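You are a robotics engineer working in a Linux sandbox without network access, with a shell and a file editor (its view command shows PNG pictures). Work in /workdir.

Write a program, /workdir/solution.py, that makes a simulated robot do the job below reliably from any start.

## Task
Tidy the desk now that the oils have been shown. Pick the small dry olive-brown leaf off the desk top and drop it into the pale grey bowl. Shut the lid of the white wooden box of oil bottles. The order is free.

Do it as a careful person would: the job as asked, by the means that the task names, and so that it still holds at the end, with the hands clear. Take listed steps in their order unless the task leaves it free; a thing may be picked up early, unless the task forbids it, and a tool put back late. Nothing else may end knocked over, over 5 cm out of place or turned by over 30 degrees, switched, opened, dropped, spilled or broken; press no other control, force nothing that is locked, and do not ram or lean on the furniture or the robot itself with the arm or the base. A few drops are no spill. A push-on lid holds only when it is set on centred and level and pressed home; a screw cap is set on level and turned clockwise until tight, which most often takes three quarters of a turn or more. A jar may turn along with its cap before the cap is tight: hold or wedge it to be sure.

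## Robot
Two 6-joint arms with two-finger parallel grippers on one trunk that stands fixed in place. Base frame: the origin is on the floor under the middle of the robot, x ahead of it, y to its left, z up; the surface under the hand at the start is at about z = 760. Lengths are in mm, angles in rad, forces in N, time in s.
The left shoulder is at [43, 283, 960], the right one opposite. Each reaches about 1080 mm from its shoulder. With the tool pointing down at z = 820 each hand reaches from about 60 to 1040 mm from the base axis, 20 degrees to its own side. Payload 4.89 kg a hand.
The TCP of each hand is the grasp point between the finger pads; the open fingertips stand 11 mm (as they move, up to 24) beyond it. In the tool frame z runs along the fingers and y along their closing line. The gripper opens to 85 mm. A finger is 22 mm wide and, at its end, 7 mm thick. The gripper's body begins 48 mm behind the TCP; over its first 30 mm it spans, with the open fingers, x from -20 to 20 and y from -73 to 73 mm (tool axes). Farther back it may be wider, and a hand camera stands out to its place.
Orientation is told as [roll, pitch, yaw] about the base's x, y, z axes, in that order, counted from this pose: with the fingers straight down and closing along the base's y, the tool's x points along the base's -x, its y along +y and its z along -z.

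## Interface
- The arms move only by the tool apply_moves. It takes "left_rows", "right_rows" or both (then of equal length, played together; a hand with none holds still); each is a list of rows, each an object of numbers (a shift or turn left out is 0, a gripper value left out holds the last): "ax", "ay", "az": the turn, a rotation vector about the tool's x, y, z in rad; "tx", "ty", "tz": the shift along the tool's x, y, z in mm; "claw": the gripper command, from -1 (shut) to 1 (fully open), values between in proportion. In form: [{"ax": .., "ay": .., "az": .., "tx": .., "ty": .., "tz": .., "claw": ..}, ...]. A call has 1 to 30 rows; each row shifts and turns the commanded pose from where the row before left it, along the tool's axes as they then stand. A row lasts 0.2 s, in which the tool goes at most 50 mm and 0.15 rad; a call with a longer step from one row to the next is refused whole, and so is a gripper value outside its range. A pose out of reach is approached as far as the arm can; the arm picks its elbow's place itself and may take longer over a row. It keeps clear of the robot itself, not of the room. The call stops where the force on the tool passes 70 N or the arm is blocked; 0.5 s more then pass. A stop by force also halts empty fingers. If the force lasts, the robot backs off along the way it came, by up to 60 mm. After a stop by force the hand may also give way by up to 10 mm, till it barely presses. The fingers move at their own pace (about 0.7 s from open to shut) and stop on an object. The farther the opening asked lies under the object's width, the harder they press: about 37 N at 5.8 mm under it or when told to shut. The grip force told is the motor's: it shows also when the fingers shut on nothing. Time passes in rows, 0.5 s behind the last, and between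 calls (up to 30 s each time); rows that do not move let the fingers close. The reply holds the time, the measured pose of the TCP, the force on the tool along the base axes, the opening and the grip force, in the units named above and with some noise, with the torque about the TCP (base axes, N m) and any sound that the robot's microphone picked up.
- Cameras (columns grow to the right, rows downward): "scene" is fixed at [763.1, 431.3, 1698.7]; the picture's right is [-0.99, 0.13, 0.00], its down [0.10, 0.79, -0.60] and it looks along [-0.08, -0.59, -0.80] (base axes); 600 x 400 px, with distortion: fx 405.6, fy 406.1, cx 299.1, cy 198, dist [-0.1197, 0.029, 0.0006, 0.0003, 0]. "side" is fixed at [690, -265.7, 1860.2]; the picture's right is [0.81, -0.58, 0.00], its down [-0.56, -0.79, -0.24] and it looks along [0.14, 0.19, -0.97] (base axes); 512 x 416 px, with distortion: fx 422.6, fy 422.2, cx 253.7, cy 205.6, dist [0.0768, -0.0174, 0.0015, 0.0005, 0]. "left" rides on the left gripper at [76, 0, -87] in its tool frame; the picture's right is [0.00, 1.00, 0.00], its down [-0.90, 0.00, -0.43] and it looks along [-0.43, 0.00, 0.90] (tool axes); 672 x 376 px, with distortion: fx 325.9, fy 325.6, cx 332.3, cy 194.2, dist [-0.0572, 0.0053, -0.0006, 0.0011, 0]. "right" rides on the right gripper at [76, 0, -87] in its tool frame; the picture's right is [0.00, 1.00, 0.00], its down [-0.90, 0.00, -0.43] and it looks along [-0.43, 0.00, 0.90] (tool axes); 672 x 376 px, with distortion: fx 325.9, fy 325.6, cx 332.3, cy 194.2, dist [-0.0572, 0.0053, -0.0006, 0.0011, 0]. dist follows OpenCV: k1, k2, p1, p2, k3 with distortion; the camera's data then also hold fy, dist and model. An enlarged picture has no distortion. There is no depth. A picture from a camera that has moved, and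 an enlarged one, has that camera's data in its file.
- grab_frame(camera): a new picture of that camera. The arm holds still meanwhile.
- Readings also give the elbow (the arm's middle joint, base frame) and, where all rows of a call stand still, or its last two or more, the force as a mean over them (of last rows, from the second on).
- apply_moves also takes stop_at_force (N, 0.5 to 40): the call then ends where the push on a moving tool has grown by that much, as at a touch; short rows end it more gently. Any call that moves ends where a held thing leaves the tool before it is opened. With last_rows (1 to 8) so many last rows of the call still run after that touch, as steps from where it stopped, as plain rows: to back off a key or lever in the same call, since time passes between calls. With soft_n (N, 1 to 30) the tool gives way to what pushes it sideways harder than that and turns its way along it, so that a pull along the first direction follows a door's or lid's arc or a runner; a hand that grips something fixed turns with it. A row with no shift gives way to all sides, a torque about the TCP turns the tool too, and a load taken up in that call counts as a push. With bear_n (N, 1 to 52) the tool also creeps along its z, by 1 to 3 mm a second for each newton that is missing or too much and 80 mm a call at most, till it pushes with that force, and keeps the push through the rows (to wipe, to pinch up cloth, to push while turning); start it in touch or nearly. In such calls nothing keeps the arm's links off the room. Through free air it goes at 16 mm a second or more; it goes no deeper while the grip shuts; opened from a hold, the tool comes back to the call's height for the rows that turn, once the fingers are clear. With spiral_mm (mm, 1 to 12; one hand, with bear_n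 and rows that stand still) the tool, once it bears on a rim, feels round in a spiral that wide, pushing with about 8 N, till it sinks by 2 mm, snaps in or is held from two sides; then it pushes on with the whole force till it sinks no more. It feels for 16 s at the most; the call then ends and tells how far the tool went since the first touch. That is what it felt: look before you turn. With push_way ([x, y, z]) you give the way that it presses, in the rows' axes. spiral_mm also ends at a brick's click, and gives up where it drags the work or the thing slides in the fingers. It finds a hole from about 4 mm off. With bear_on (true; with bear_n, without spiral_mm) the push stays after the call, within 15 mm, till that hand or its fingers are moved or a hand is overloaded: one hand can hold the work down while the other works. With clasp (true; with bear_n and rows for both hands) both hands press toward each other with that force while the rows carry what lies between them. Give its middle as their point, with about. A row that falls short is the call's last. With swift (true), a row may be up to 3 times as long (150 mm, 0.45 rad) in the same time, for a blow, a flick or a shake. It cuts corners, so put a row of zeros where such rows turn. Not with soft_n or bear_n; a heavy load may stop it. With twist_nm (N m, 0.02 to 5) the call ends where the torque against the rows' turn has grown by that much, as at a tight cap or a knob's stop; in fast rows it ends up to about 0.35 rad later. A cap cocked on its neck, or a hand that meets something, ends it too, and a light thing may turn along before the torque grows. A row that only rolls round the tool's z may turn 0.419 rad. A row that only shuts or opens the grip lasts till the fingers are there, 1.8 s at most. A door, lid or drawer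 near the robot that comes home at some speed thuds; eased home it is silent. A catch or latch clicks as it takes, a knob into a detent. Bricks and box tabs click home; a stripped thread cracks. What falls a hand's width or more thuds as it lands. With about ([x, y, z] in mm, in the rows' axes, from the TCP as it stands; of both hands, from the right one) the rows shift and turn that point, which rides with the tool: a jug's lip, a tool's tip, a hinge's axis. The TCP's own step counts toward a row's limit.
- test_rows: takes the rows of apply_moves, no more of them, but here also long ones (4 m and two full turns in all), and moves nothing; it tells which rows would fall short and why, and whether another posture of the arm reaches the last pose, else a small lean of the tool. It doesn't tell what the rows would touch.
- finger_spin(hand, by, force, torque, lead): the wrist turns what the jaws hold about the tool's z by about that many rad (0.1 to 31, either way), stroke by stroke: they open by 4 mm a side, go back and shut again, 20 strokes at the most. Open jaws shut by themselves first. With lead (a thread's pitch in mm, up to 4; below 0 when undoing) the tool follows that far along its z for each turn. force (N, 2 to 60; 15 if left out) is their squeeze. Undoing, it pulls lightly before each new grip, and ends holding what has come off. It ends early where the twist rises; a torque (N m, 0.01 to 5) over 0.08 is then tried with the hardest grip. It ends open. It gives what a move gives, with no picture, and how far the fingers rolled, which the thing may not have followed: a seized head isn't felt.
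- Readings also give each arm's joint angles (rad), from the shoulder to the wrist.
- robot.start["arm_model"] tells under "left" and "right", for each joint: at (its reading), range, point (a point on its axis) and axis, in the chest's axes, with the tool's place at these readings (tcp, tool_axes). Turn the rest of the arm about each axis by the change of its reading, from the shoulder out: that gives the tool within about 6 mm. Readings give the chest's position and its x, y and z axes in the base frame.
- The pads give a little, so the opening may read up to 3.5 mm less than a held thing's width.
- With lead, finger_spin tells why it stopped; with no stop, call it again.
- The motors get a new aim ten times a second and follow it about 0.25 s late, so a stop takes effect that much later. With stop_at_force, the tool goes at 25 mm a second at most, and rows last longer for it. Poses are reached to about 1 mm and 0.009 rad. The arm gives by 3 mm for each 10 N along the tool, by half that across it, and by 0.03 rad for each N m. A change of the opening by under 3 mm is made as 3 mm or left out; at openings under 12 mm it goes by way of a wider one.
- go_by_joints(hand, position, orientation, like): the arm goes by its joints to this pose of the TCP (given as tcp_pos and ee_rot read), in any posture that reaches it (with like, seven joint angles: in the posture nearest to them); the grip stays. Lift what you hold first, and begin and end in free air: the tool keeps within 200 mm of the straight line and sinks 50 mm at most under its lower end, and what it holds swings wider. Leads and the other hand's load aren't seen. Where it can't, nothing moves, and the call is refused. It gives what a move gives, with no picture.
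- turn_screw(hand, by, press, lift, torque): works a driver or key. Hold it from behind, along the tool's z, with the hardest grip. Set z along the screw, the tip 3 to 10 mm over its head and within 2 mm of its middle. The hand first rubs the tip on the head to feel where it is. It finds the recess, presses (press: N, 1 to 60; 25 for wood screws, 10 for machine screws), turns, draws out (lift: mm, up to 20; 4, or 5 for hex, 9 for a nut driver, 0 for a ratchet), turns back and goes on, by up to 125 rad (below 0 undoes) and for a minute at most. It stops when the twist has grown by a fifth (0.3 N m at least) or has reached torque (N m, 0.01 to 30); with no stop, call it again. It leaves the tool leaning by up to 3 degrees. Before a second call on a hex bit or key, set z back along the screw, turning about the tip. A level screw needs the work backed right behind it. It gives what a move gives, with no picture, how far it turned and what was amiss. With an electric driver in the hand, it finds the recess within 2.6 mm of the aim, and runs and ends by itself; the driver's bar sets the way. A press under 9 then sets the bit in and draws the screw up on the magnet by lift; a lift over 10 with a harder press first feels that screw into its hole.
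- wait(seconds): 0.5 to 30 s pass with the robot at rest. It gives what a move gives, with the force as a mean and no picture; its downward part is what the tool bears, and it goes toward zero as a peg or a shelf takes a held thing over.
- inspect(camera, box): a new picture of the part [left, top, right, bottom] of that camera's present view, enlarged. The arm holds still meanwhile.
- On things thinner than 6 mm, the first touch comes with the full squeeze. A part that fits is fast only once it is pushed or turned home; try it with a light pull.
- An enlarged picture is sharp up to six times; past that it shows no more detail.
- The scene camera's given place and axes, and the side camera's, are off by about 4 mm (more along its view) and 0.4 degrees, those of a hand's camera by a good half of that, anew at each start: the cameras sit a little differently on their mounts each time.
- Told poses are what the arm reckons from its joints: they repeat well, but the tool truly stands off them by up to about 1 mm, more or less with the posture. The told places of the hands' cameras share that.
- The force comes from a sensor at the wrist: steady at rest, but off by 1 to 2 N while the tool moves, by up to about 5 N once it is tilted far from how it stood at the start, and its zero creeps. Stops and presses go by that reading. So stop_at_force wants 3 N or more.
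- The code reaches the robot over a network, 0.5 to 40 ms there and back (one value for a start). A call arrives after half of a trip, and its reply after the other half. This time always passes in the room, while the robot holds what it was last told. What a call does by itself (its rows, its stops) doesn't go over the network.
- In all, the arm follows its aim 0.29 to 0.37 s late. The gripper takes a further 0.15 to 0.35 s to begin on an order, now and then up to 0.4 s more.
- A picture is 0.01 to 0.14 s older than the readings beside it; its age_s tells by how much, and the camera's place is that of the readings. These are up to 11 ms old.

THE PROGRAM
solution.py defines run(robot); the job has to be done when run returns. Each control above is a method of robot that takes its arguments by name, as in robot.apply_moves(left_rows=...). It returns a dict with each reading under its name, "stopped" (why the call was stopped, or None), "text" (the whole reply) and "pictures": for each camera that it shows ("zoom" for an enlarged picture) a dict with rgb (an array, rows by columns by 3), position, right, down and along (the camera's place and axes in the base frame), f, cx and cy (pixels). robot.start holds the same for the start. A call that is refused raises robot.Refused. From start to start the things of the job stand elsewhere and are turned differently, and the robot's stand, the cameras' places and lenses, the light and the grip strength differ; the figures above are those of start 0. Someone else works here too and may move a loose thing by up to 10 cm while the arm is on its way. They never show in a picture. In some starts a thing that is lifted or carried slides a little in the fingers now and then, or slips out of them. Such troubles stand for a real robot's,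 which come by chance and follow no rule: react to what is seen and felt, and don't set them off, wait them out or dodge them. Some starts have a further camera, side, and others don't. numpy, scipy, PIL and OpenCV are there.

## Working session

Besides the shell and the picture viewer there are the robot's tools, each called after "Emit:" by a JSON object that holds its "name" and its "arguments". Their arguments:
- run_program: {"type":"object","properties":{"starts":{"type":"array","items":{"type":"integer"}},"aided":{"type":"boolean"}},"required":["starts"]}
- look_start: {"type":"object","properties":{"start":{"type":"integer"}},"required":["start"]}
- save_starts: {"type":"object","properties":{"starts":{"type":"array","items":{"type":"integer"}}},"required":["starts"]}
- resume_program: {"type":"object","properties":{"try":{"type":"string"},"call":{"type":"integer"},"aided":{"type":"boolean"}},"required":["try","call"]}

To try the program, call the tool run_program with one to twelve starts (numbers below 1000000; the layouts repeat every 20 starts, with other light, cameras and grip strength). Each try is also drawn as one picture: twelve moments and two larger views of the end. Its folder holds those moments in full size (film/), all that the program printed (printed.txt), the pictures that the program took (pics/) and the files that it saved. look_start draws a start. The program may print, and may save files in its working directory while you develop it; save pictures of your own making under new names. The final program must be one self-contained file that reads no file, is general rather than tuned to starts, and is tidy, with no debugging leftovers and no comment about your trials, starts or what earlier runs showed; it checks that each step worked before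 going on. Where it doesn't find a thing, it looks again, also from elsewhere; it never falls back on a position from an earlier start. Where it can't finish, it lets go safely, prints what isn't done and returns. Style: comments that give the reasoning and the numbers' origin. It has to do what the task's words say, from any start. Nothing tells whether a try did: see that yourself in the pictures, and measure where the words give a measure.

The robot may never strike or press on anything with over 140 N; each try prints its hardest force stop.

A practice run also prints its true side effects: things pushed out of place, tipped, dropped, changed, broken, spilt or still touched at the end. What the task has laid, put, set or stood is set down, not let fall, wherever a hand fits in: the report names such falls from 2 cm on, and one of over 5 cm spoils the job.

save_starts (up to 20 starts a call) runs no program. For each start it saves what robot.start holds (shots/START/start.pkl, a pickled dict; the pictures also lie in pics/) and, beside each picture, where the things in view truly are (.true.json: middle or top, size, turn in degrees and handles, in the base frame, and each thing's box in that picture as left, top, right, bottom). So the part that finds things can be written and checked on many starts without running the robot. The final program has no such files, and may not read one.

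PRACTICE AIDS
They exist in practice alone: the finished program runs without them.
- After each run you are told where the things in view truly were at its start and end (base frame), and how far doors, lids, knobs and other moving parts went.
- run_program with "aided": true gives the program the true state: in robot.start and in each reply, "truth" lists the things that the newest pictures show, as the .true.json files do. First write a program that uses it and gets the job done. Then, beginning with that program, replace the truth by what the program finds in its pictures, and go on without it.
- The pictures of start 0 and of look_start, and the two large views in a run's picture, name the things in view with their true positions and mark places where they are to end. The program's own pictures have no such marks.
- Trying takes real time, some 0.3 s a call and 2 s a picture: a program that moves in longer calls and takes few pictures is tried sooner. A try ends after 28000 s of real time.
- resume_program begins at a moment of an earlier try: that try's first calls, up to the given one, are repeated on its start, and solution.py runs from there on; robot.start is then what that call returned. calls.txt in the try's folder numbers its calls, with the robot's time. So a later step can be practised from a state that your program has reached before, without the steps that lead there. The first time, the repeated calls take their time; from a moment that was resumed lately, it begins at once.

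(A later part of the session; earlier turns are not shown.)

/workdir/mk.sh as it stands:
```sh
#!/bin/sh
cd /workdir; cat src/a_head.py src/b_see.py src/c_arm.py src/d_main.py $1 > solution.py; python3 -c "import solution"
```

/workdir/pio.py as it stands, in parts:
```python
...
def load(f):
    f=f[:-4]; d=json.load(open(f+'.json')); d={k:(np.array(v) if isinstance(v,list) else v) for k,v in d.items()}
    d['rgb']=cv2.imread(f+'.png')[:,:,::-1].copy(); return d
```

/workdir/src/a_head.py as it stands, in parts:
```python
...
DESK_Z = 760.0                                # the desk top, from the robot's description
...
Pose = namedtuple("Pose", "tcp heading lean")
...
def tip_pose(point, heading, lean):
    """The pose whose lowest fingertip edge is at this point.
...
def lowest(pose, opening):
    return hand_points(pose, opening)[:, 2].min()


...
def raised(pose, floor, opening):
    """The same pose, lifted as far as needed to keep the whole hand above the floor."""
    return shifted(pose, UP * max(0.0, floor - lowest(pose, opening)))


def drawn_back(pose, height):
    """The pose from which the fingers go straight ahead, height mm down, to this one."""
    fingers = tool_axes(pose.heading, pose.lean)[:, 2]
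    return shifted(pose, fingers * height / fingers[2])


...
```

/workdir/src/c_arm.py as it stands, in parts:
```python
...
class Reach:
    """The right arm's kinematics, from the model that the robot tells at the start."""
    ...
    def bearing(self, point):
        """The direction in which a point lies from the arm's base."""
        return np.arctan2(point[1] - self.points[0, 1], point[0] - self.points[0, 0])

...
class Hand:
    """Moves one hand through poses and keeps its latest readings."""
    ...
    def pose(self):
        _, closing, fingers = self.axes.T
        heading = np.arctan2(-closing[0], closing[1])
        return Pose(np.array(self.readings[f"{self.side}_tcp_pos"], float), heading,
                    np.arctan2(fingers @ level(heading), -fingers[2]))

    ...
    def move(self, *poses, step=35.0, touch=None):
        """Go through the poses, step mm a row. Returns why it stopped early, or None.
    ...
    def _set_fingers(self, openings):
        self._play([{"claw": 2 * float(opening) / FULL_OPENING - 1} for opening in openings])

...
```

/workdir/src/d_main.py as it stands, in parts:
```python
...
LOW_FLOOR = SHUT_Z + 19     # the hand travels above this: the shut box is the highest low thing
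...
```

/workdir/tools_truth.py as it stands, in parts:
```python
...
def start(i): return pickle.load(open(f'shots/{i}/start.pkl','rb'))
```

View /workdir/v/m.png

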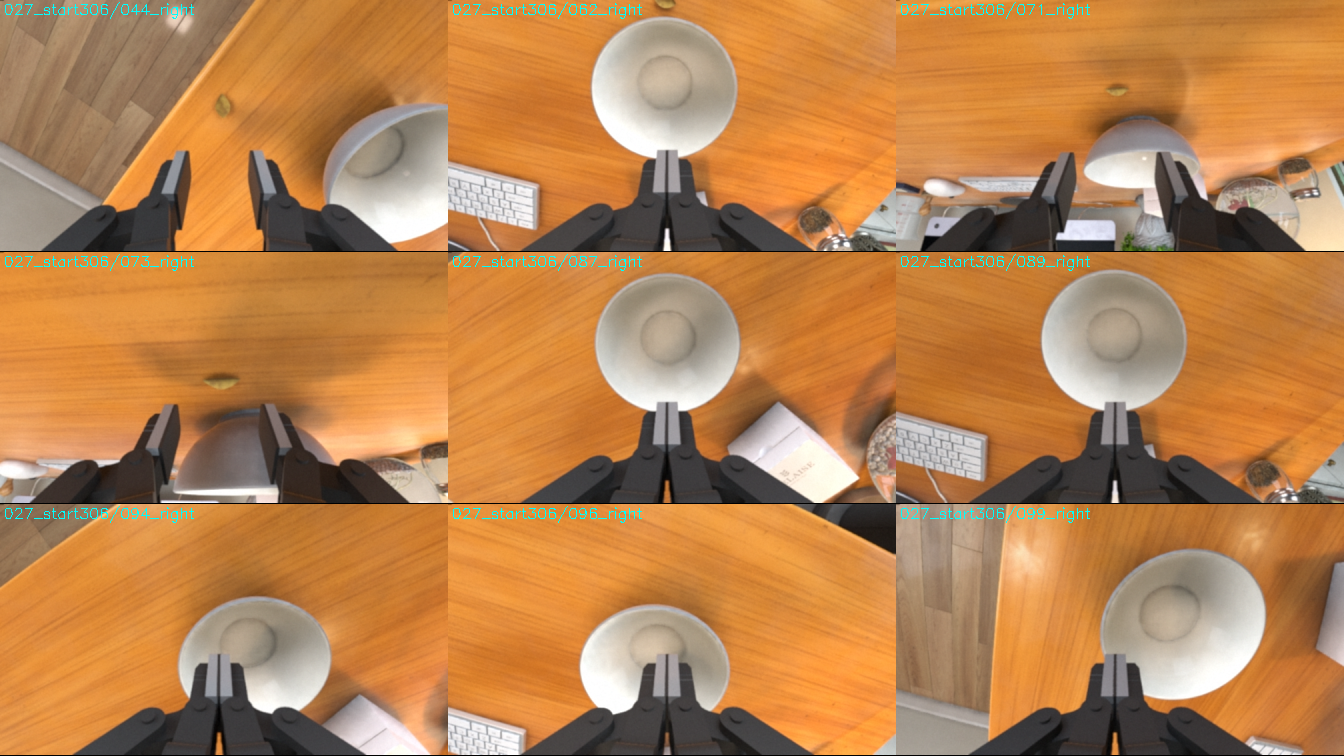

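```bash
cd /workdir && cat > src/x_look.py <<'EOF'

def run(robot):
    H=Hand(robot,'right'); print('hand',H.pose.tcp.round(),np.degrees(H.pose.heading).round(),np.degrees(H.pose.lean).round(),H.opening); print(robot.start.get('text','')[:300])
    def show(tag,r): print(tag,[(t['centre'],t.get('tilt')) for t in r.get('truth',[]) if t['name']=='dry leaf'])
    show('start',robot.start)
    for c in('right','left','scene','side'): show(c,robot.grab_frame(camera=c))
    for p in (Pose(np.array([560,-420,1000.]),0.6,0.),Pose(np.array([520,-400,900.]),0.6,0.),Pose(np.array([600,-520,950.]),1.2,0.),Pose(np.array([480,-300,950.]),0.0,0.),Pose(np.array([420,-500,1000.]),0.0,0.)):
        H.move(p); show(str(p.tcp),robot.grab_frame(camera='right'))
    for c in('scene','side'): show(c,robot.grab_frame(camera=c))
EOF
./mk.sh src/x_look.py
```

```text
(no output)
```

Emit:
{"name": "resume_program", "arguments": {"try": "027_start306", "call": 68, "aided": true}}

```text
start 306: the program ran to its end; ended at 121 s after 16 calls; force stops 0; side effects: none; picture: runs/028_start306/film.png
truly, at the start (base frame, mm): dry leaf middle [621.0, -246.0, 762.0], turned -180.0 degrees; slop bowl middle [725.0, -163.0, 794.0], turned 157.0 degrees; oil box lid middle [850.0, 140.0, 883.0], turned to 86.1 degrees (shut 0.0, open 108.0); taro plant middle [715.0, 272.0, 957.0], turned -45.0 degrees; shaker lid middle [610.0, 187.0, 830.0], turned -35.0 degrees; fish bowl middle [735.0, 267.0, 839.0], turned -45.0 degrees; fish food shaker middle [610.0, 187.0, 797.0], turned -35.0 degrees; table lamp middle [923.0, 348.0, 1065.0], turned -45.0 degrees; table easel middle [562.0, 686.0, 1065.0], turned -67.0 degrees; bottle cap middle [809.0, 111.0, 816.0],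 turned 0.0 degrees; bottle cap middle [799.0, 79.0, 816.0], turned 3.0 degrees; bottle cap middle [788.0, 49.0, 816.0], turned 15.0 degrees; bottle cap middle [841.0, 106.0, 816.0], turned 19.0 degrees; oil bottle middle [809.0, 111.0, 793.0], turned 0.0 degrees; bottle cap middle [828.0, 71.0, 816.0], turned -39.0 degrees; oil bottle middle [799.0, 79.0, 793.0], turned 3.0 degrees
truly, at the end (base frame, mm): slop bowl middle [725.0, -163.0, 794.0], turned 157.0 degrees; oil box lid middle [829.0, 71.0, 838.0], turned to -0.0 degrees (shut 0.0, open 108.0); taro plant middle [715.0, 272.0, 957.0], turned -45.0 degrees; framed flower print middle [541.0, 677.0, 1097.0], turned -67.0 degrees; table easel middle [562.0, 686.0, 1065.0], turned -67.0 degrees; shaker lid middle [610.0, 187.0, 830.0], turned -35.0 degrees; fish food shaker middle [610.0, 187.0, 797.0], turned -35.0 degrees
truly, parts that move: oil box lid turns from 0 (shut) to 108 (open) degrees: 86.1 at the start, -0 to 86.1 on the way, -0 at the end; left desk drawer slides from 0 (shut) to 330 (open) mm: 0 at the start, 0 to 0 on the way, 0 at the end; middle desk drawer slides from 0 (shut) to 330 (open) mm: 0 at the start, 0 to 0 on the way, 0 at the end; ctrl key slides from 0 (shut) to 2 (open) mm: -0 at the start, -0 to -0 on the way, -0 at the end; fn key slides from 0 (shut) to 2 (open) mm: -0 at the start, -0 to -0 on the way, -0 at the end; shift key slides from 0 (shut) to 2 (open) mm: -0 at the start, -0 to -0 on the way, -0 at the end; alt key slides from 0 (shut) to 2 (open) mm: -0 at the start, -0 to -0 on the way, -0 at the end; caps key slides from 0 (shut) to 2 (open) mm: -0 at the start, -0 to -0 on the way, -0 at the end
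hand [ 687. -210.  891.] 29.0 12.0 0.0
time_s: 110.6
left_tcp_pos: [420.2, 329.9, 1169.4]
left_ee_rot: [0.0, 0.0, 0.0]
left_contact_force: [0.5, -0.1, -0.6]
left_wrist_torque: [0.0, 0.06, 0.0]
left_width: 85.3
left_gripper_force: 0.1
left_joint angles: [-0.124, -0.342, 0.0, 1.782, 1.44, 1.571, -0.124]
left_elbow: [-81.1, 396.0, 1360.0]
r
start [([1420.0, -955.0, 763.0], 180)]
right [([1420.0, -955.0, 763.0], 180)]
left [([1420.0, -955.0, 763.0], 180)]
scene [([1420.0, -955.0, 763.0], 180)]
side []
[ 560. -420. 1000.] []
[ 520. -400.  900.] []
[ 600. -520.  950.] []
[ 480. -300.  950.] []
[ 420. -500. 1000.] []
scene []
side []
```

```bash
cd /workdir && cat > t18.py <<'EOF'
import glob,json,re,numpy as np
for run in sorted(glob.glob('runs/*')):
    try: T=open(run+'/trace.txt').read().splitlines(); L=json.load(open(run+'/log.json'))
    except Exception: continue
    prev=None
    for k,l in enumerate(T):
        if 'held thing' in l:
            g=lambda l:(np.array([float(x) for x in re.search(r'tcp \[(.*?)\]',l).group(1).split()]),float(re.search(r' w (\S+)',l).group(1)),float(re.search(r' hd (\S+)',l).group(1)),float(re.search(r' ln (\S+)',l).group(1)))
            p,w,hd,ln=g(l); p0,w0,_,ln0=g(T[k-1])
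            nxt=next((g(x)[0] for x in T[k+1:] if 'looks_at' in x),None)
            i=[j for j,e in enumerate(L) if nxt is not None and np.abs(np.array(e['tcp'])-nxt).max()<0.11]
            e=L[i[0]] if i else None
            c=e and e['dry leaf'] and np.array(e['dry leaf']['centre']); b=e and np.array(e['slop bowl']['centre'])
            print(run[5:],l.split()[1][:10],'w %.1f->%.1f'%(w0,w),'lean %d'%ln0,'z %d'%p[2],'r %d'%np.hypot(*(p-b)[:2]) if e else '', 'flew %d z %d'%(np.hypot(*(c-p)[:2]),c[2]) if e and c is not None else '')
EOF
python3 t18.py; cat src/d_carry.py; ls runs | tr '\n' ' ' | cut -c1-1500
```

```text
015_start32 run/<modul w 12.0->0.0 lean 0 z 787 r 117 flew 10 z 762
023_start43 rise w 24.1->13.2 lean 0 z 889 r 145 flew 0 z 762
024_start209 drop w 12.0->0.4 lean 0 z 889 r 61 flew 68 z 762

def run(robot):
    R=Reach(robot.start); H=Hand(robot,'right')
    def leaf():
        for t in H.readings['truth']:
            if t['name']=='dry leaf': return t
    H.open_to(34); H.move(Pose(np.array([600,-100,1000.]),0,0))
    for k,(op,lean) in enumerate([(0,0),(9,0),(0,0),(9,0),(0,15),(9,15)]):
        lf=leaf()
        for _ in range(3):
            c=np.array(lf['centre']); hd=deg((lf['yaw']+90)%180-90)
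            g=tip_pose(at_height(c,DESK_Z),hd,deg(lean))
            H.open_to(34); H.travel(raised(g,DESK_Z+12,34),870); lf=leaf()
            if apart(lf['centre'],c)<3: break
        H.move(g._replace(tcp=g.tcp-6*UP),touch=3,step=2); H.open_to(op)
        def rel(): return tuple(np.round((np.array(leaf()['centre'])-H.pose.tcp)@H.axes).astype(int).tolist()),leaf()['tilt'],H.opening
        out=[rel(),H.readings['right_gripper_force']]; t0=H.readings['time_s']
        up=raised(g,865,12)
        for p in [raised(g,790,12),up,up._replace(tcp=up.tcp+[-30,0,60],heading=hd+0.5),up,up._replace(tcp=up.tcp+[0,-40,30],lean=0.2),up]:
            s=H.move(p,step=25); out.append(rel())
            if s: out.append('LEFT at %.1f'%(H.readings['time_s']-t0)); break
        else:
            H.move(raised(g,DESK_Z+2,12),step=15); H.open_to(34); H.move(up)
        print(op,lean,*out)
002_start0 003_start0 004_start0 005_start2 006_start2 007_start7 008_start21 008_start27 008_start34 008_start37 009_start0 009_start20 009_start40 010_start41 010_start42 010_start43 011_start21 011_start27 011_start37 011_start50 011_start53 011_start55 012_start20 012_start40 013_start20 013_start40 014_start26 014_start32 014_start39 015_start26 015_start32 015_start39 018_start32 018_start45 019_start45 019_start52 019_start58 019_start59 020_start40 020_start52 021_start52 022_start52 023_start40 023_start43 023_start45 023_start52 023_start58 023_start59 024_start204 024_start206 024_start207 024_start208 024_start209 024_start220 024_start221 024_start226 024_start233 024_start234 024_start235 024_start237 025_start40 025_start45 026_start203 026_start207 026_start208 026_start233 026_start235 027_start300 027_start301 027_start302 027_start303 027_start304 027_start305 027_start306 027_start307 027_start308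 027_start309 027_start310 027_start311 028_start306 
```

```bash
cd /workdir && cat > src/x_gentle.py <<'EOF'

def run(robot):
    H=Hand(robot,'right'); R=Reach(robot.start)
    def show(tag): r=H.readings; print(tag,H.pose.tcp.round(),'w',H.opening,'g',r['right_gripper_force'],[(t['centre'],t.get('tilt')) for t in r.get('truth',[]) if t['name']=='dry leaf'],(r['stopped'] or '')[:70])
    show('start'); w=H.opening
    if UNDER: H._set_fingers([w-UNDER]); show('eased')
    H.move(raised(H.pose,DESK_Z+8,24),step=5); show('lifted')
    H.move(drawn_back(H.pose,LOW_FLOOR-lowest(H.pose,24)),step=15); show('risen')
    spot=np.array([725,-163,785.]); H.move(raised(tip_pose(spot,R.bearing(spot),0),LOW_FLOOR,0),step=25); show('carried')
    H.readings=robot.wait(seconds=1); show('waited')
UNDER=1.5
EOF
./mk.sh src/x_gentle.py
```

```text
(no output)
```

Emit:
{"name": "resume_program", "arguments": {"try": "027_start306", "call": 65, "aided": true}}

```text
start 306: the program ran to its end; ended at 115 s after 5 calls; force stops 0; side effects: dry leaf is still touched; picture: runs/029_start306/film.png
truly, at the start (base frame, mm): dry leaf middle [621.0, -246.0, 762.0], turned -180.0 degrees; slop bowl middle [725.0, -163.0, 794.0], turned 157.0 degrees; oil box lid middle [850.0, 140.0, 883.0], turned to 86.1 degrees (shut 0.0, open 108.0); taro plant middle [715.0, 272.0, 957.0], turned -45.0 degrees; shaker lid middle [610.0, 187.0, 830.0], turned -35.0 degrees; fish bowl middle [735.0, 267.0, 839.0], turned -45.0 degrees; fish food shaker middle [610.0, 187.0, 797.0], turned -35.0 degrees; table lamp middle [923.0, 348.0, 1065.0], turned -45.0 degrees; table easel middle [562.0, 686.0, 1065.0], turned -67.0 degrees; bottle cap middle [809.0, 111.0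, 816.0], turned 0.0 degrees; bottle cap middle [799.0, 79.0, 816.0], turned 3.0 degrees; bottle cap middle [788.0, 49.0, 816.0], turned 15.0 degrees; bottle cap middle [841.0, 106.0, 816.0], turned 19.0 degrees; oil bottle middle [809.0, 111.0, 793.0], turned 0.0 degrees; bottle cap middle [828.0, 71.0, 816.0], turned -39.0 degrees; oil bottle middle [799.0, 79.0, 793.0], turned 3.0 degrees
truly, at the end (base frame, mm): dry leaf middle [718.0, -166.0, 864.0], turned 111.0 degrees; slop bowl middle [725.0, -163.0, 794.0], turned 157.0 degrees; oil box lid middle [829.0, 71.0, 838.0], turned to -0.0 degrees (shut 0.0, open 108.0); bottle cap middle [820.0, 35.0, 816.0], turned 10.0 degrees; bottle cap middle [788.0, 49.0, 816.0], turned 15.0 degrees; bottle cap middle [851.0, 24.0, 816.0], turned -17.0 degrees; left desk drawer middle [652.0, -67.0, 666.0], slid to 0.0 (shut 0.0, open 330.0); bottle cap middle [799.0, 79.0, 816.0], turned 3.0 degrees; bottle cap middle [828.0, 71.0, 816.0], turned -39.0 degrees; bottle cap middle [862.0, 61.0, 816.0], turned -4.0 degrees; oil box middle [829.0, 71.0, 791.0], turned -17.0 degrees; bottle cap middle [809.0, 111.0, 816.0], turned 0.0 degrees; bottle cap middle [841.0, 106.0, 816.0], turned 19.0 degrees; bottle cap middle [874.0, 96.0, 816.0], turned 27.0 degrees; oil bottle middle [841.0, 106.0, 793.0], turned 19.0 degrees; ctrl key middle [1017.0, -121.0, 771.0], slid to -0.0 (shut 0.0, open 2.0)
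truly, parts that move: oil box lid turns from 0 (shut) to 108 (open) degrees: 86.1 at the start, -0 to 86.1 on the way, -0 at the end; left desk drawer slides from 0 (shut) to 330 (open) mm: 0 at the start, 0 to 0 on the way, 0 at the end; middle desk drawer slides from 0 (shut) to 330 (open) mm: 0 at the start, 0 to 0 on the way, 0 at the end; ctrl key slides from 0 (shut) to 2 (open) mm: -0 at the start, -0 to -0 on the way, -0 at the end; fn key slides from 0 (shut) to 2 (open) mm: -0 at the start, -0 to -0 on the way, -0 at the end
start [ 674. -250.  786.] w 24.1 g 25.1 [([680.0, -245.0, 762.0], 0)] 
eased [ 674. -250.  786.] w 24.1 g 16.8 [([680.0, -245.0, 762.0], 0)] 
lifted [ 675. -249.  790.] w 24.1 g 17.1 [([681.0, -244.0, 766.0], 0)] 
risen [ 622. -297.  891.] w 24.1 g 25.2 [([628.0, -292.0, 867.0], 0)] 
carried [ 725. -163.  890.] w 24.1 g 25.8 [([718.0, -166.0, 864.0], 36)] 
waited [ 725. -163.  890.] w 24.1 g 25.0 [([718.0, -166.0, 864.0], 35)]
```

```bash
cd /workdir && ./mk.sh && md5sum solution.py final_v1.py && wc -l solution.py && cat solution.py | sed -n 1,330p
```

```text
2248d9e14cbabc77763f2df851d505c9  solution.py
2248d9e14cbabc77763f2df851d505c9  final_v1.py
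1183 solution.py
"""Shut the box of oil bottles, then put the dry leaf into the grey bowl.

The right hand does both jobs: the left would have to reach through the taro plant.
Things are found in the hand camera's pictures by fitting their known shapes, and are
looked at again just before each step, since someone may have moved them. A leaf that slips
out is looked for and picked up again. If it lies too near the box, it is first raked out; if
too near the bowl, that is slid aside, and back at the end.
Lengths are in mm, angles in rad, forces in N, all in the base frame unless noted.
"""
import itertools
from collections import namedtuple
from contextlib import suppress
from functools import cached_property, lru_cache

import cv2
import numpy as np
from scipy import ndimage
from scipy.spatial.transform import Rotation

deg = np.radians
UP = np.array([0.0, 0.0, 1.0])

# The things' sizes, as measured. Only their shapes are known beforehand, never their places.
DESK_Z = 760.0                                # the desk top, from the robot's description
LEAF_LENGTH, LEAF_WIDTH, LEAF_THICK = 24.0, 12.0, 3.0
BOWL_RADIUS, BOWL_FOOT, BOWL_HEIGHT = 75.0, 35.0, 68.0
BOWL_FLOOR = 10.0                             # its inner floor, above the desk
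BOX_WIDTH, BOX_DEPTH, BOX_HEIGHT = 112.0, 120.0, 62.0   # the width runs along the hinge
BOX_WALL, LID_THICK = 6.0, 24.0
RIM_Z = DESK_Z + BOWL_HEIGHT
HINGE_Z = DESK_Z + BOX_HEIGHT
SHUT_Z = HINGE_Z + LID_THICK

# The hand, in tool axes, from the robot's description.
TIP = 24.0                                    # nearly shut fingertips, beyond the TCP
FINGER_HALF = 11.0
FULL_OPENING = 85.0
CAMERA_AT = np.array([76.0, 0.0, -87.0])
CAMERA_SLANT = np.arcsin(0.43)                # its view leans this much toward the fingers

# heading: the way the hand faces (its camera trails behind); lean: how far the fingers
# point that way from straight down. The closing line stays level in every such pose.
Pose = namedtuple("Pose", "tcp heading lean")
Leaf = namedtuple("Leaf", "centre yaw score")  # yaw: the direction of its length
Box = namedtuple("Box", "centre yaw lid")     # yaw: along the hinge; lid: 0 when shut


class Setback(Exception):
    """An attempt at a step failed; the message tells why."""


class DeadEnd(Setback):
    """A setback that another attempt wouldn't cure."""


# ---------------------------------------------------------------------------- geometry

def turn(rotation_vector):
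    return Rotation.from_rotvec(rotation_vector).as_matrix()


def level(angle):
    """The level unit vector of a compass direction."""
    return np.array([np.cos(angle), np.sin(angle), 0.0])


def at_height(point, z):
    return np.array([point[0], point[1], z], float)


def apart(a, b):
    """The distance between two points, seen from above."""
    return float(np.hypot(a[0] - b[0], a[1] - b[1]))


def wrap(angle):
    return (angle + np.pi) % (2 * np.pi) - np.pi


def corners(ranges):
    return np.array(list(itertools.product(*ranges)), float)


FINGERS_DOWN = np.diag([-1.0, 1.0, -1.0])


def tool_axes(heading, lean):
    """The tool's x, y and z as columns."""
    return turn([0, 0, heading]) @ turn([0, -lean, 0]) @ FINGERS_DOWN


def tip_pose(point, heading, lean):
    """The pose whose lowest fingertip edge is at this point.

    Upright, that is the middle of the tip's face; from about 12 degrees of lean on, the
    far side of the face has risen above a leaf, and only the near edge counts.
    """
    edge = FINGER_HALF * np.clip(lean / deg(12), -1, 1)
    tcp = point - tool_axes(heading, lean) @ [edge, 0, TIP]
    tcp[2] = point[2] + TIP * np.cos(lean) + FINGER_HALF * abs(np.sin(lean))
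    return Pose(tcp, heading, lean)


def hand_blocks(opening):
    """The hand as blocks (x, y and z ranges in tool axes), a little oversize.

    Pads, fingers and body are from the description, the rest from side-on pictures.
    """
    half = opening / 2
    one_side = [((-11, 11), (half - 1, half + 8), (-15, TIP)),             # pad
                ((-14, 14), (half, half + 15), (-30, 13)),                 # finger
                ((-18, 18), (0, half + 34), (-50, -22)),                   # links
                ((-20, 20), (0, max(66, half + 34)), (-95, -48))]          # knuckles
    other_side = [(x, (-y[1], -y[0]), z) for x, y, z in one_side]
    return one_side + other_side + [((-40, 40), (-40, 40), (-170, -90)),   # body
                                    ((62, 100), (-16, 16), (-120, -80)),   # camera
                                    ((-58, -36), (-22, 22), (-140, -88))]  # counterpart


@lru_cache
def hand_cloud(opening):
    """Points all over the hand, in tool axes, at most 12 mm apart."""
    return np.vstack([corners([np.linspace(low, high, int((high - low) / 12) + 2) for low, high in block])
                      for block in hand_blocks(opening)])


def hand_points(pose, opening):
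    return pose.tcp + hand_cloud(round(opening)) @ tool_axes(pose.heading, pose.lean).T


def camera_place(pose):
    return pose.tcp + tool_axes(pose.heading, pose.lean) @ CAMERA_AT


def lowest(pose, opening):
    return hand_points(pose, opening)[:, 2].min()


def shifted(pose, shift):
    return pose._replace(tcp=pose.tcp + shift)


def raised(pose, floor, opening):
    """The same pose, lifted as far as needed to keep the whole hand above the floor."""
    return shifted(pose, UP * max(0.0, floor - lowest(pose, opening)))


def drawn_back(pose, height):
    """The pose from which the fingers go straight ahead, height mm down, to this one."""
    fingers = tool_axes(pose.heading, pose.lean)[:, 2]
    return shifted(pose, fingers * height / fingers[2])


def box_frames(box):
    """Origin (the hinge's middle) and axes of the body and of the lid, as columns.

    Both run along the hinge, toward the front edge and out through the top.
    """
    along, front = level(box.yaw), level(box.yaw - np.pi / 2)
    hinge = at_height(box.centre, HINGE_Z) - front * BOX_DEPTH / 2
    cos, sin = np.cos(box.lid), np.sin(box.lid)
    return (hinge, np.column_stack([along, front, UP]),
            np.column_stack([along, cos * front + sin * UP, cos * UP - sin * front]))


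BODY_BOUNDS = np.array([[-BOX_WIDTH / 2, 0, -BOX_HEIGHT], [BOX_WIDTH / 2, BOX_DEPTH, 0]])
LID_BOUNDS = np.array([[-BOX_WIDTH / 2, 0, 0], [BOX_WIDTH / 2, BOX_DEPTH, LID_THICK]])


def gap_to_box(points, box):
    """The least distance from a point or points to the box, if its place is known."""
    if box is None:
        return np.inf
    hinge, body, lid = box_frames(box)
    gaps = []
    for axes, (low, high) in ((body, BODY_BOUNDS), (lid, LID_BOUNDS)):
        local = (points - hinge) @ axes
        gaps.append(np.linalg.norm(local - np.clip(local, low, high), axis=-1).min())
    return min(gaps)


def hidden_by_bowl(points, eye, bowl):
    """Which points on the desk lie behind the bowl? Its outside is taken as a stack of discs."""
    hidden = np.zeros(points.shape[:-1], bool)
    for share in np.linspace(0, 1, 5):
        rays = points + (eye - points) * BOWL_HEIGHT * share ** 2 / (eye[2] - DESK_Z)
        radius = BOWL_FOOT + (BOWL_RADIUS - BOWL_FOOT) * share + 6     # with its place's error
        hidden |= np.linalg.norm(rays[..., :2] - bowl[:2], axis=-1) < radius
    return hidden


def gap_to_bowl(points, bowl):
    """The least distance from these points to the bowl's shell, from inside or outside.

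    The wall's profile is taken as the lower part of a parabola from foot to rim.
    """
    share = np.linspace(0, 1, 20)
    wall = np.column_stack([BOWL_FOOT + (BOWL_RADIUS - BOWL_FOOT) * share,
                            DESK_Z + BOWL_FLOOR + (BOWL_HEIGHT - BOWL_FLOOR) * share ** 2])
    floor = np.column_stack([BOWL_FOOT * share, np.full(20, DESK_Z + BOWL_FLOOR)])
    section = np.column_stack([np.linalg.norm(points[:, :2] - bowl[:2], axis=1), points[:, 2]])
    return np.linalg.norm(section[:, None] - np.vstack([wall, floor]), axis=2).min()


# ------------------------------------------------------------------------------ seeing

DESK_COLOUR = np.array([1.0, 0.61, 0.26])   # red, green and blue of its wood in average light
CAPS_SURE = 0.8     # of cap_grid: all nine caps in view give 0.83 to 0.97, six of them 0.7


def blur(image, sigma):
    return cv2.GaussianBlur(np.asarray(image, np.float32), (0, 0), sigma)


def disc(radius, size):
    offsets = np.arange(-size, size + 1)
    return (np.hypot(*np.meshgrid(offsets, offsets)) <= radius).astype(np.float32)


def correlate(image, kernel):
    return cv2.filter2D(np.asarray(image, np.float32), -1, kernel.astype(np.float32),
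                        borderType=cv2.BORDER_CONSTANT)


def saturation(rgb):
    return 1 - rgb.min(axis=-1) / np.maximum(rgb.max(axis=-1), 1)


def is_pale(rgb):
    """White or grey, even in the hand's shadow: a saturation up to 0.3, against the desk's 0.74."""
    return saturation(rgb) < 0.4


def is_woody(rgb):
    """Orange to olive: the bare desk, and the leaf on it."""
    return (saturation(rgb) > 0.42) & (rgb[..., 0] > rgb[..., 1]) & (rgb[..., 1] > rgb[..., 2] + 6)


def hue(rgb):
    """Of a warm colour: 0 for red, 1 for yellow. Shadows hardly change it."""
    return (rgb[..., 1] - rgb[..., 2]) / np.maximum(rgb[..., 0] - rgb[..., 2], 10)


def balanced(rgb):
    """The picture as in average light. The reference is the desk, which fills a fifth of it or more."""
    burnt = rgb[..., 0] > 247
    wood = rgb[is_woody(rgb) & (saturation(rgb) > 0.6) & ~burnt]
    if len(wood) > 0.02 * burnt.size:
        rgb = rgb * np.clip(DESK_COLOUR / np.median(wood / wood[:, :1], axis=0), 0.7, 1.4)
    # Where red is overexposed, the wood would look as yellowish as the leaf: give it its hue back.
    red, green, blue = np.moveaxis(rgb, -1, 0)
    red = np.where(burnt, np.maximum(red, blue + (green - blue) / hue(255 * DESK_COLOUR)), red)
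    return np.dstack([red, green, blue]).astype(np.float32)


def peaks(score, spacing, count):
    """Rows and columns of the highest local maxima, best first."""
    rows, columns = np.nonzero((score == ndimage.maximum_filter(score, spacing)) & (score > 0))
    best = np.argsort(-score[rows, columns])[:count]
    return list(zip(rows[best], columns[best]))


class View:
    """A picture with its camera. The hand's own camera is told where the fingers are."""

    def __init__(self, picture, pose=None, opening=0.0):
        self.camera = picture
        self.position = np.asarray(picture["position"], float)
        self.axes = np.column_stack([picture[name] for name in ("right", "down", "along")])
        self.rgb = balanced(picture["rgb"].astype(np.float32))
        self.clear = np.ones(self.rgb.shape[:2], np.uint8)
        if pose is not None:
            tool = tool_axes(pose.heading, pose.lean)
            for block in hand_blocks(opening)[:8]:      # the rest is behind the camera
                local = (pose.tcp + corners(block) @ tool.T - self.position) @ self.axes
                outline = local[:, :2] / local[:, 2:] * picture["f"] + [picture["cx"], picture["cy"]]
                cv2.fillConvexPoly(self.clear, cv2.convexHull(outline.astype(np.int32)), 0)
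            self.clear = cv2.erode(self.clear, np.ones((13, 13)))   # 2 mm of mounting error

    @cached_property
    def slopes(self):
        """Where blue gets brighter, by column and row; any clear edge has a length near 1."""
        by_row, by_column = np.gradient(blur(np.log(self.rgb[..., 2] + 15), 1.0))
        return np.dstack([by_column, by_row]) / (np.hypot(by_row, by_column) + 0.06)[..., None]

    def pixels(self, points):
        """Columns and rows of points (OpenCV's lens model); -1 for those far out of view."""
        local = (points - self.position) @ self.axes
        depth = np.maximum(local[..., 2], 1)
        x, y = local[..., 0] / depth, local[..., 1] / depth
        k1, k2, p1, p2, k3 = self.camera.get("dist", np.zeros(5))
        r2 = x * x + y * y
        radial = 1 + r2 * (k1 + r2 * (k2 + r2 * k3))
        column = self.camera["cx"] + self.camera["f"] * (x * radial + 2 * p1 * x * y + p2 * (r2 + 2 * x * x))
        row = self.camera["cy"] + self.camera["f"] * (y * radial + 2 * p2 * x * y + p1 * (r2 + 2 * y * y))
        return np.where(r2[..., None] < 2.2, np.stack([column, row], -1), -1).astype(np.float32)

    def sample(self, image, points):
        """The image's values at a 2-D array of points, and which of them can be seen."""
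        pixels = self.pixels(points)
        values = cv2.remap(image, pixels, None, cv2.INTER_LINEAR, borderMode=cv2.BORDER_REPLICATE)
        return values, cv2.remap(self.clear, pixels, None, cv2.INTER_NEAREST) > 0

    def from_above(self, z, scale, around=None, half=520.0):
        """The picture redrawn as a map of the level plane z, scale mm a pixel.

        Returns its colours, which pixels were seen and each pixel's place. By default the
        map is centred where the camera looks.
        """
        if around is None:
            around = self.position + self.axes[:, 2] * (z - self.position[2]) / self.axes[2, 2]
        offsets = np.arange(-half, half, scale)
        x, y = np.meshgrid(around[0] + offsets, around[1] + offsets)
        places = np.stack([x, y, np.full_like(x, z)], axis=-1)
        return (*self.sample(self.rgb, places), places)


def see_leaves(view, bowl=None, around=None, half=520.0):
    """Leaf-like spots on the desk, the likeliest first.

    The leaf is about as dark as the wood's shadows and knots, and no brighter than the wood
    even in full light, but its hue lies 0.1 to 0.2 above the wood's.
    """
    rgb, seen, places = view.from_above(DESK_Z + LEAF_THICK, 1.0, around, half)
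    rgb = blur(rgb, 1.0)
    red, blue = rgb[..., 0], rgb[..., 2]
    wood = is_woody(rgb) & seen
    # A leaf has bare wood all round it, unless that is hidden by the bowl.
    telling = seen if bowl is None else wood | seen & ~hidden_by_bowl(places, view.position, bowl)
```

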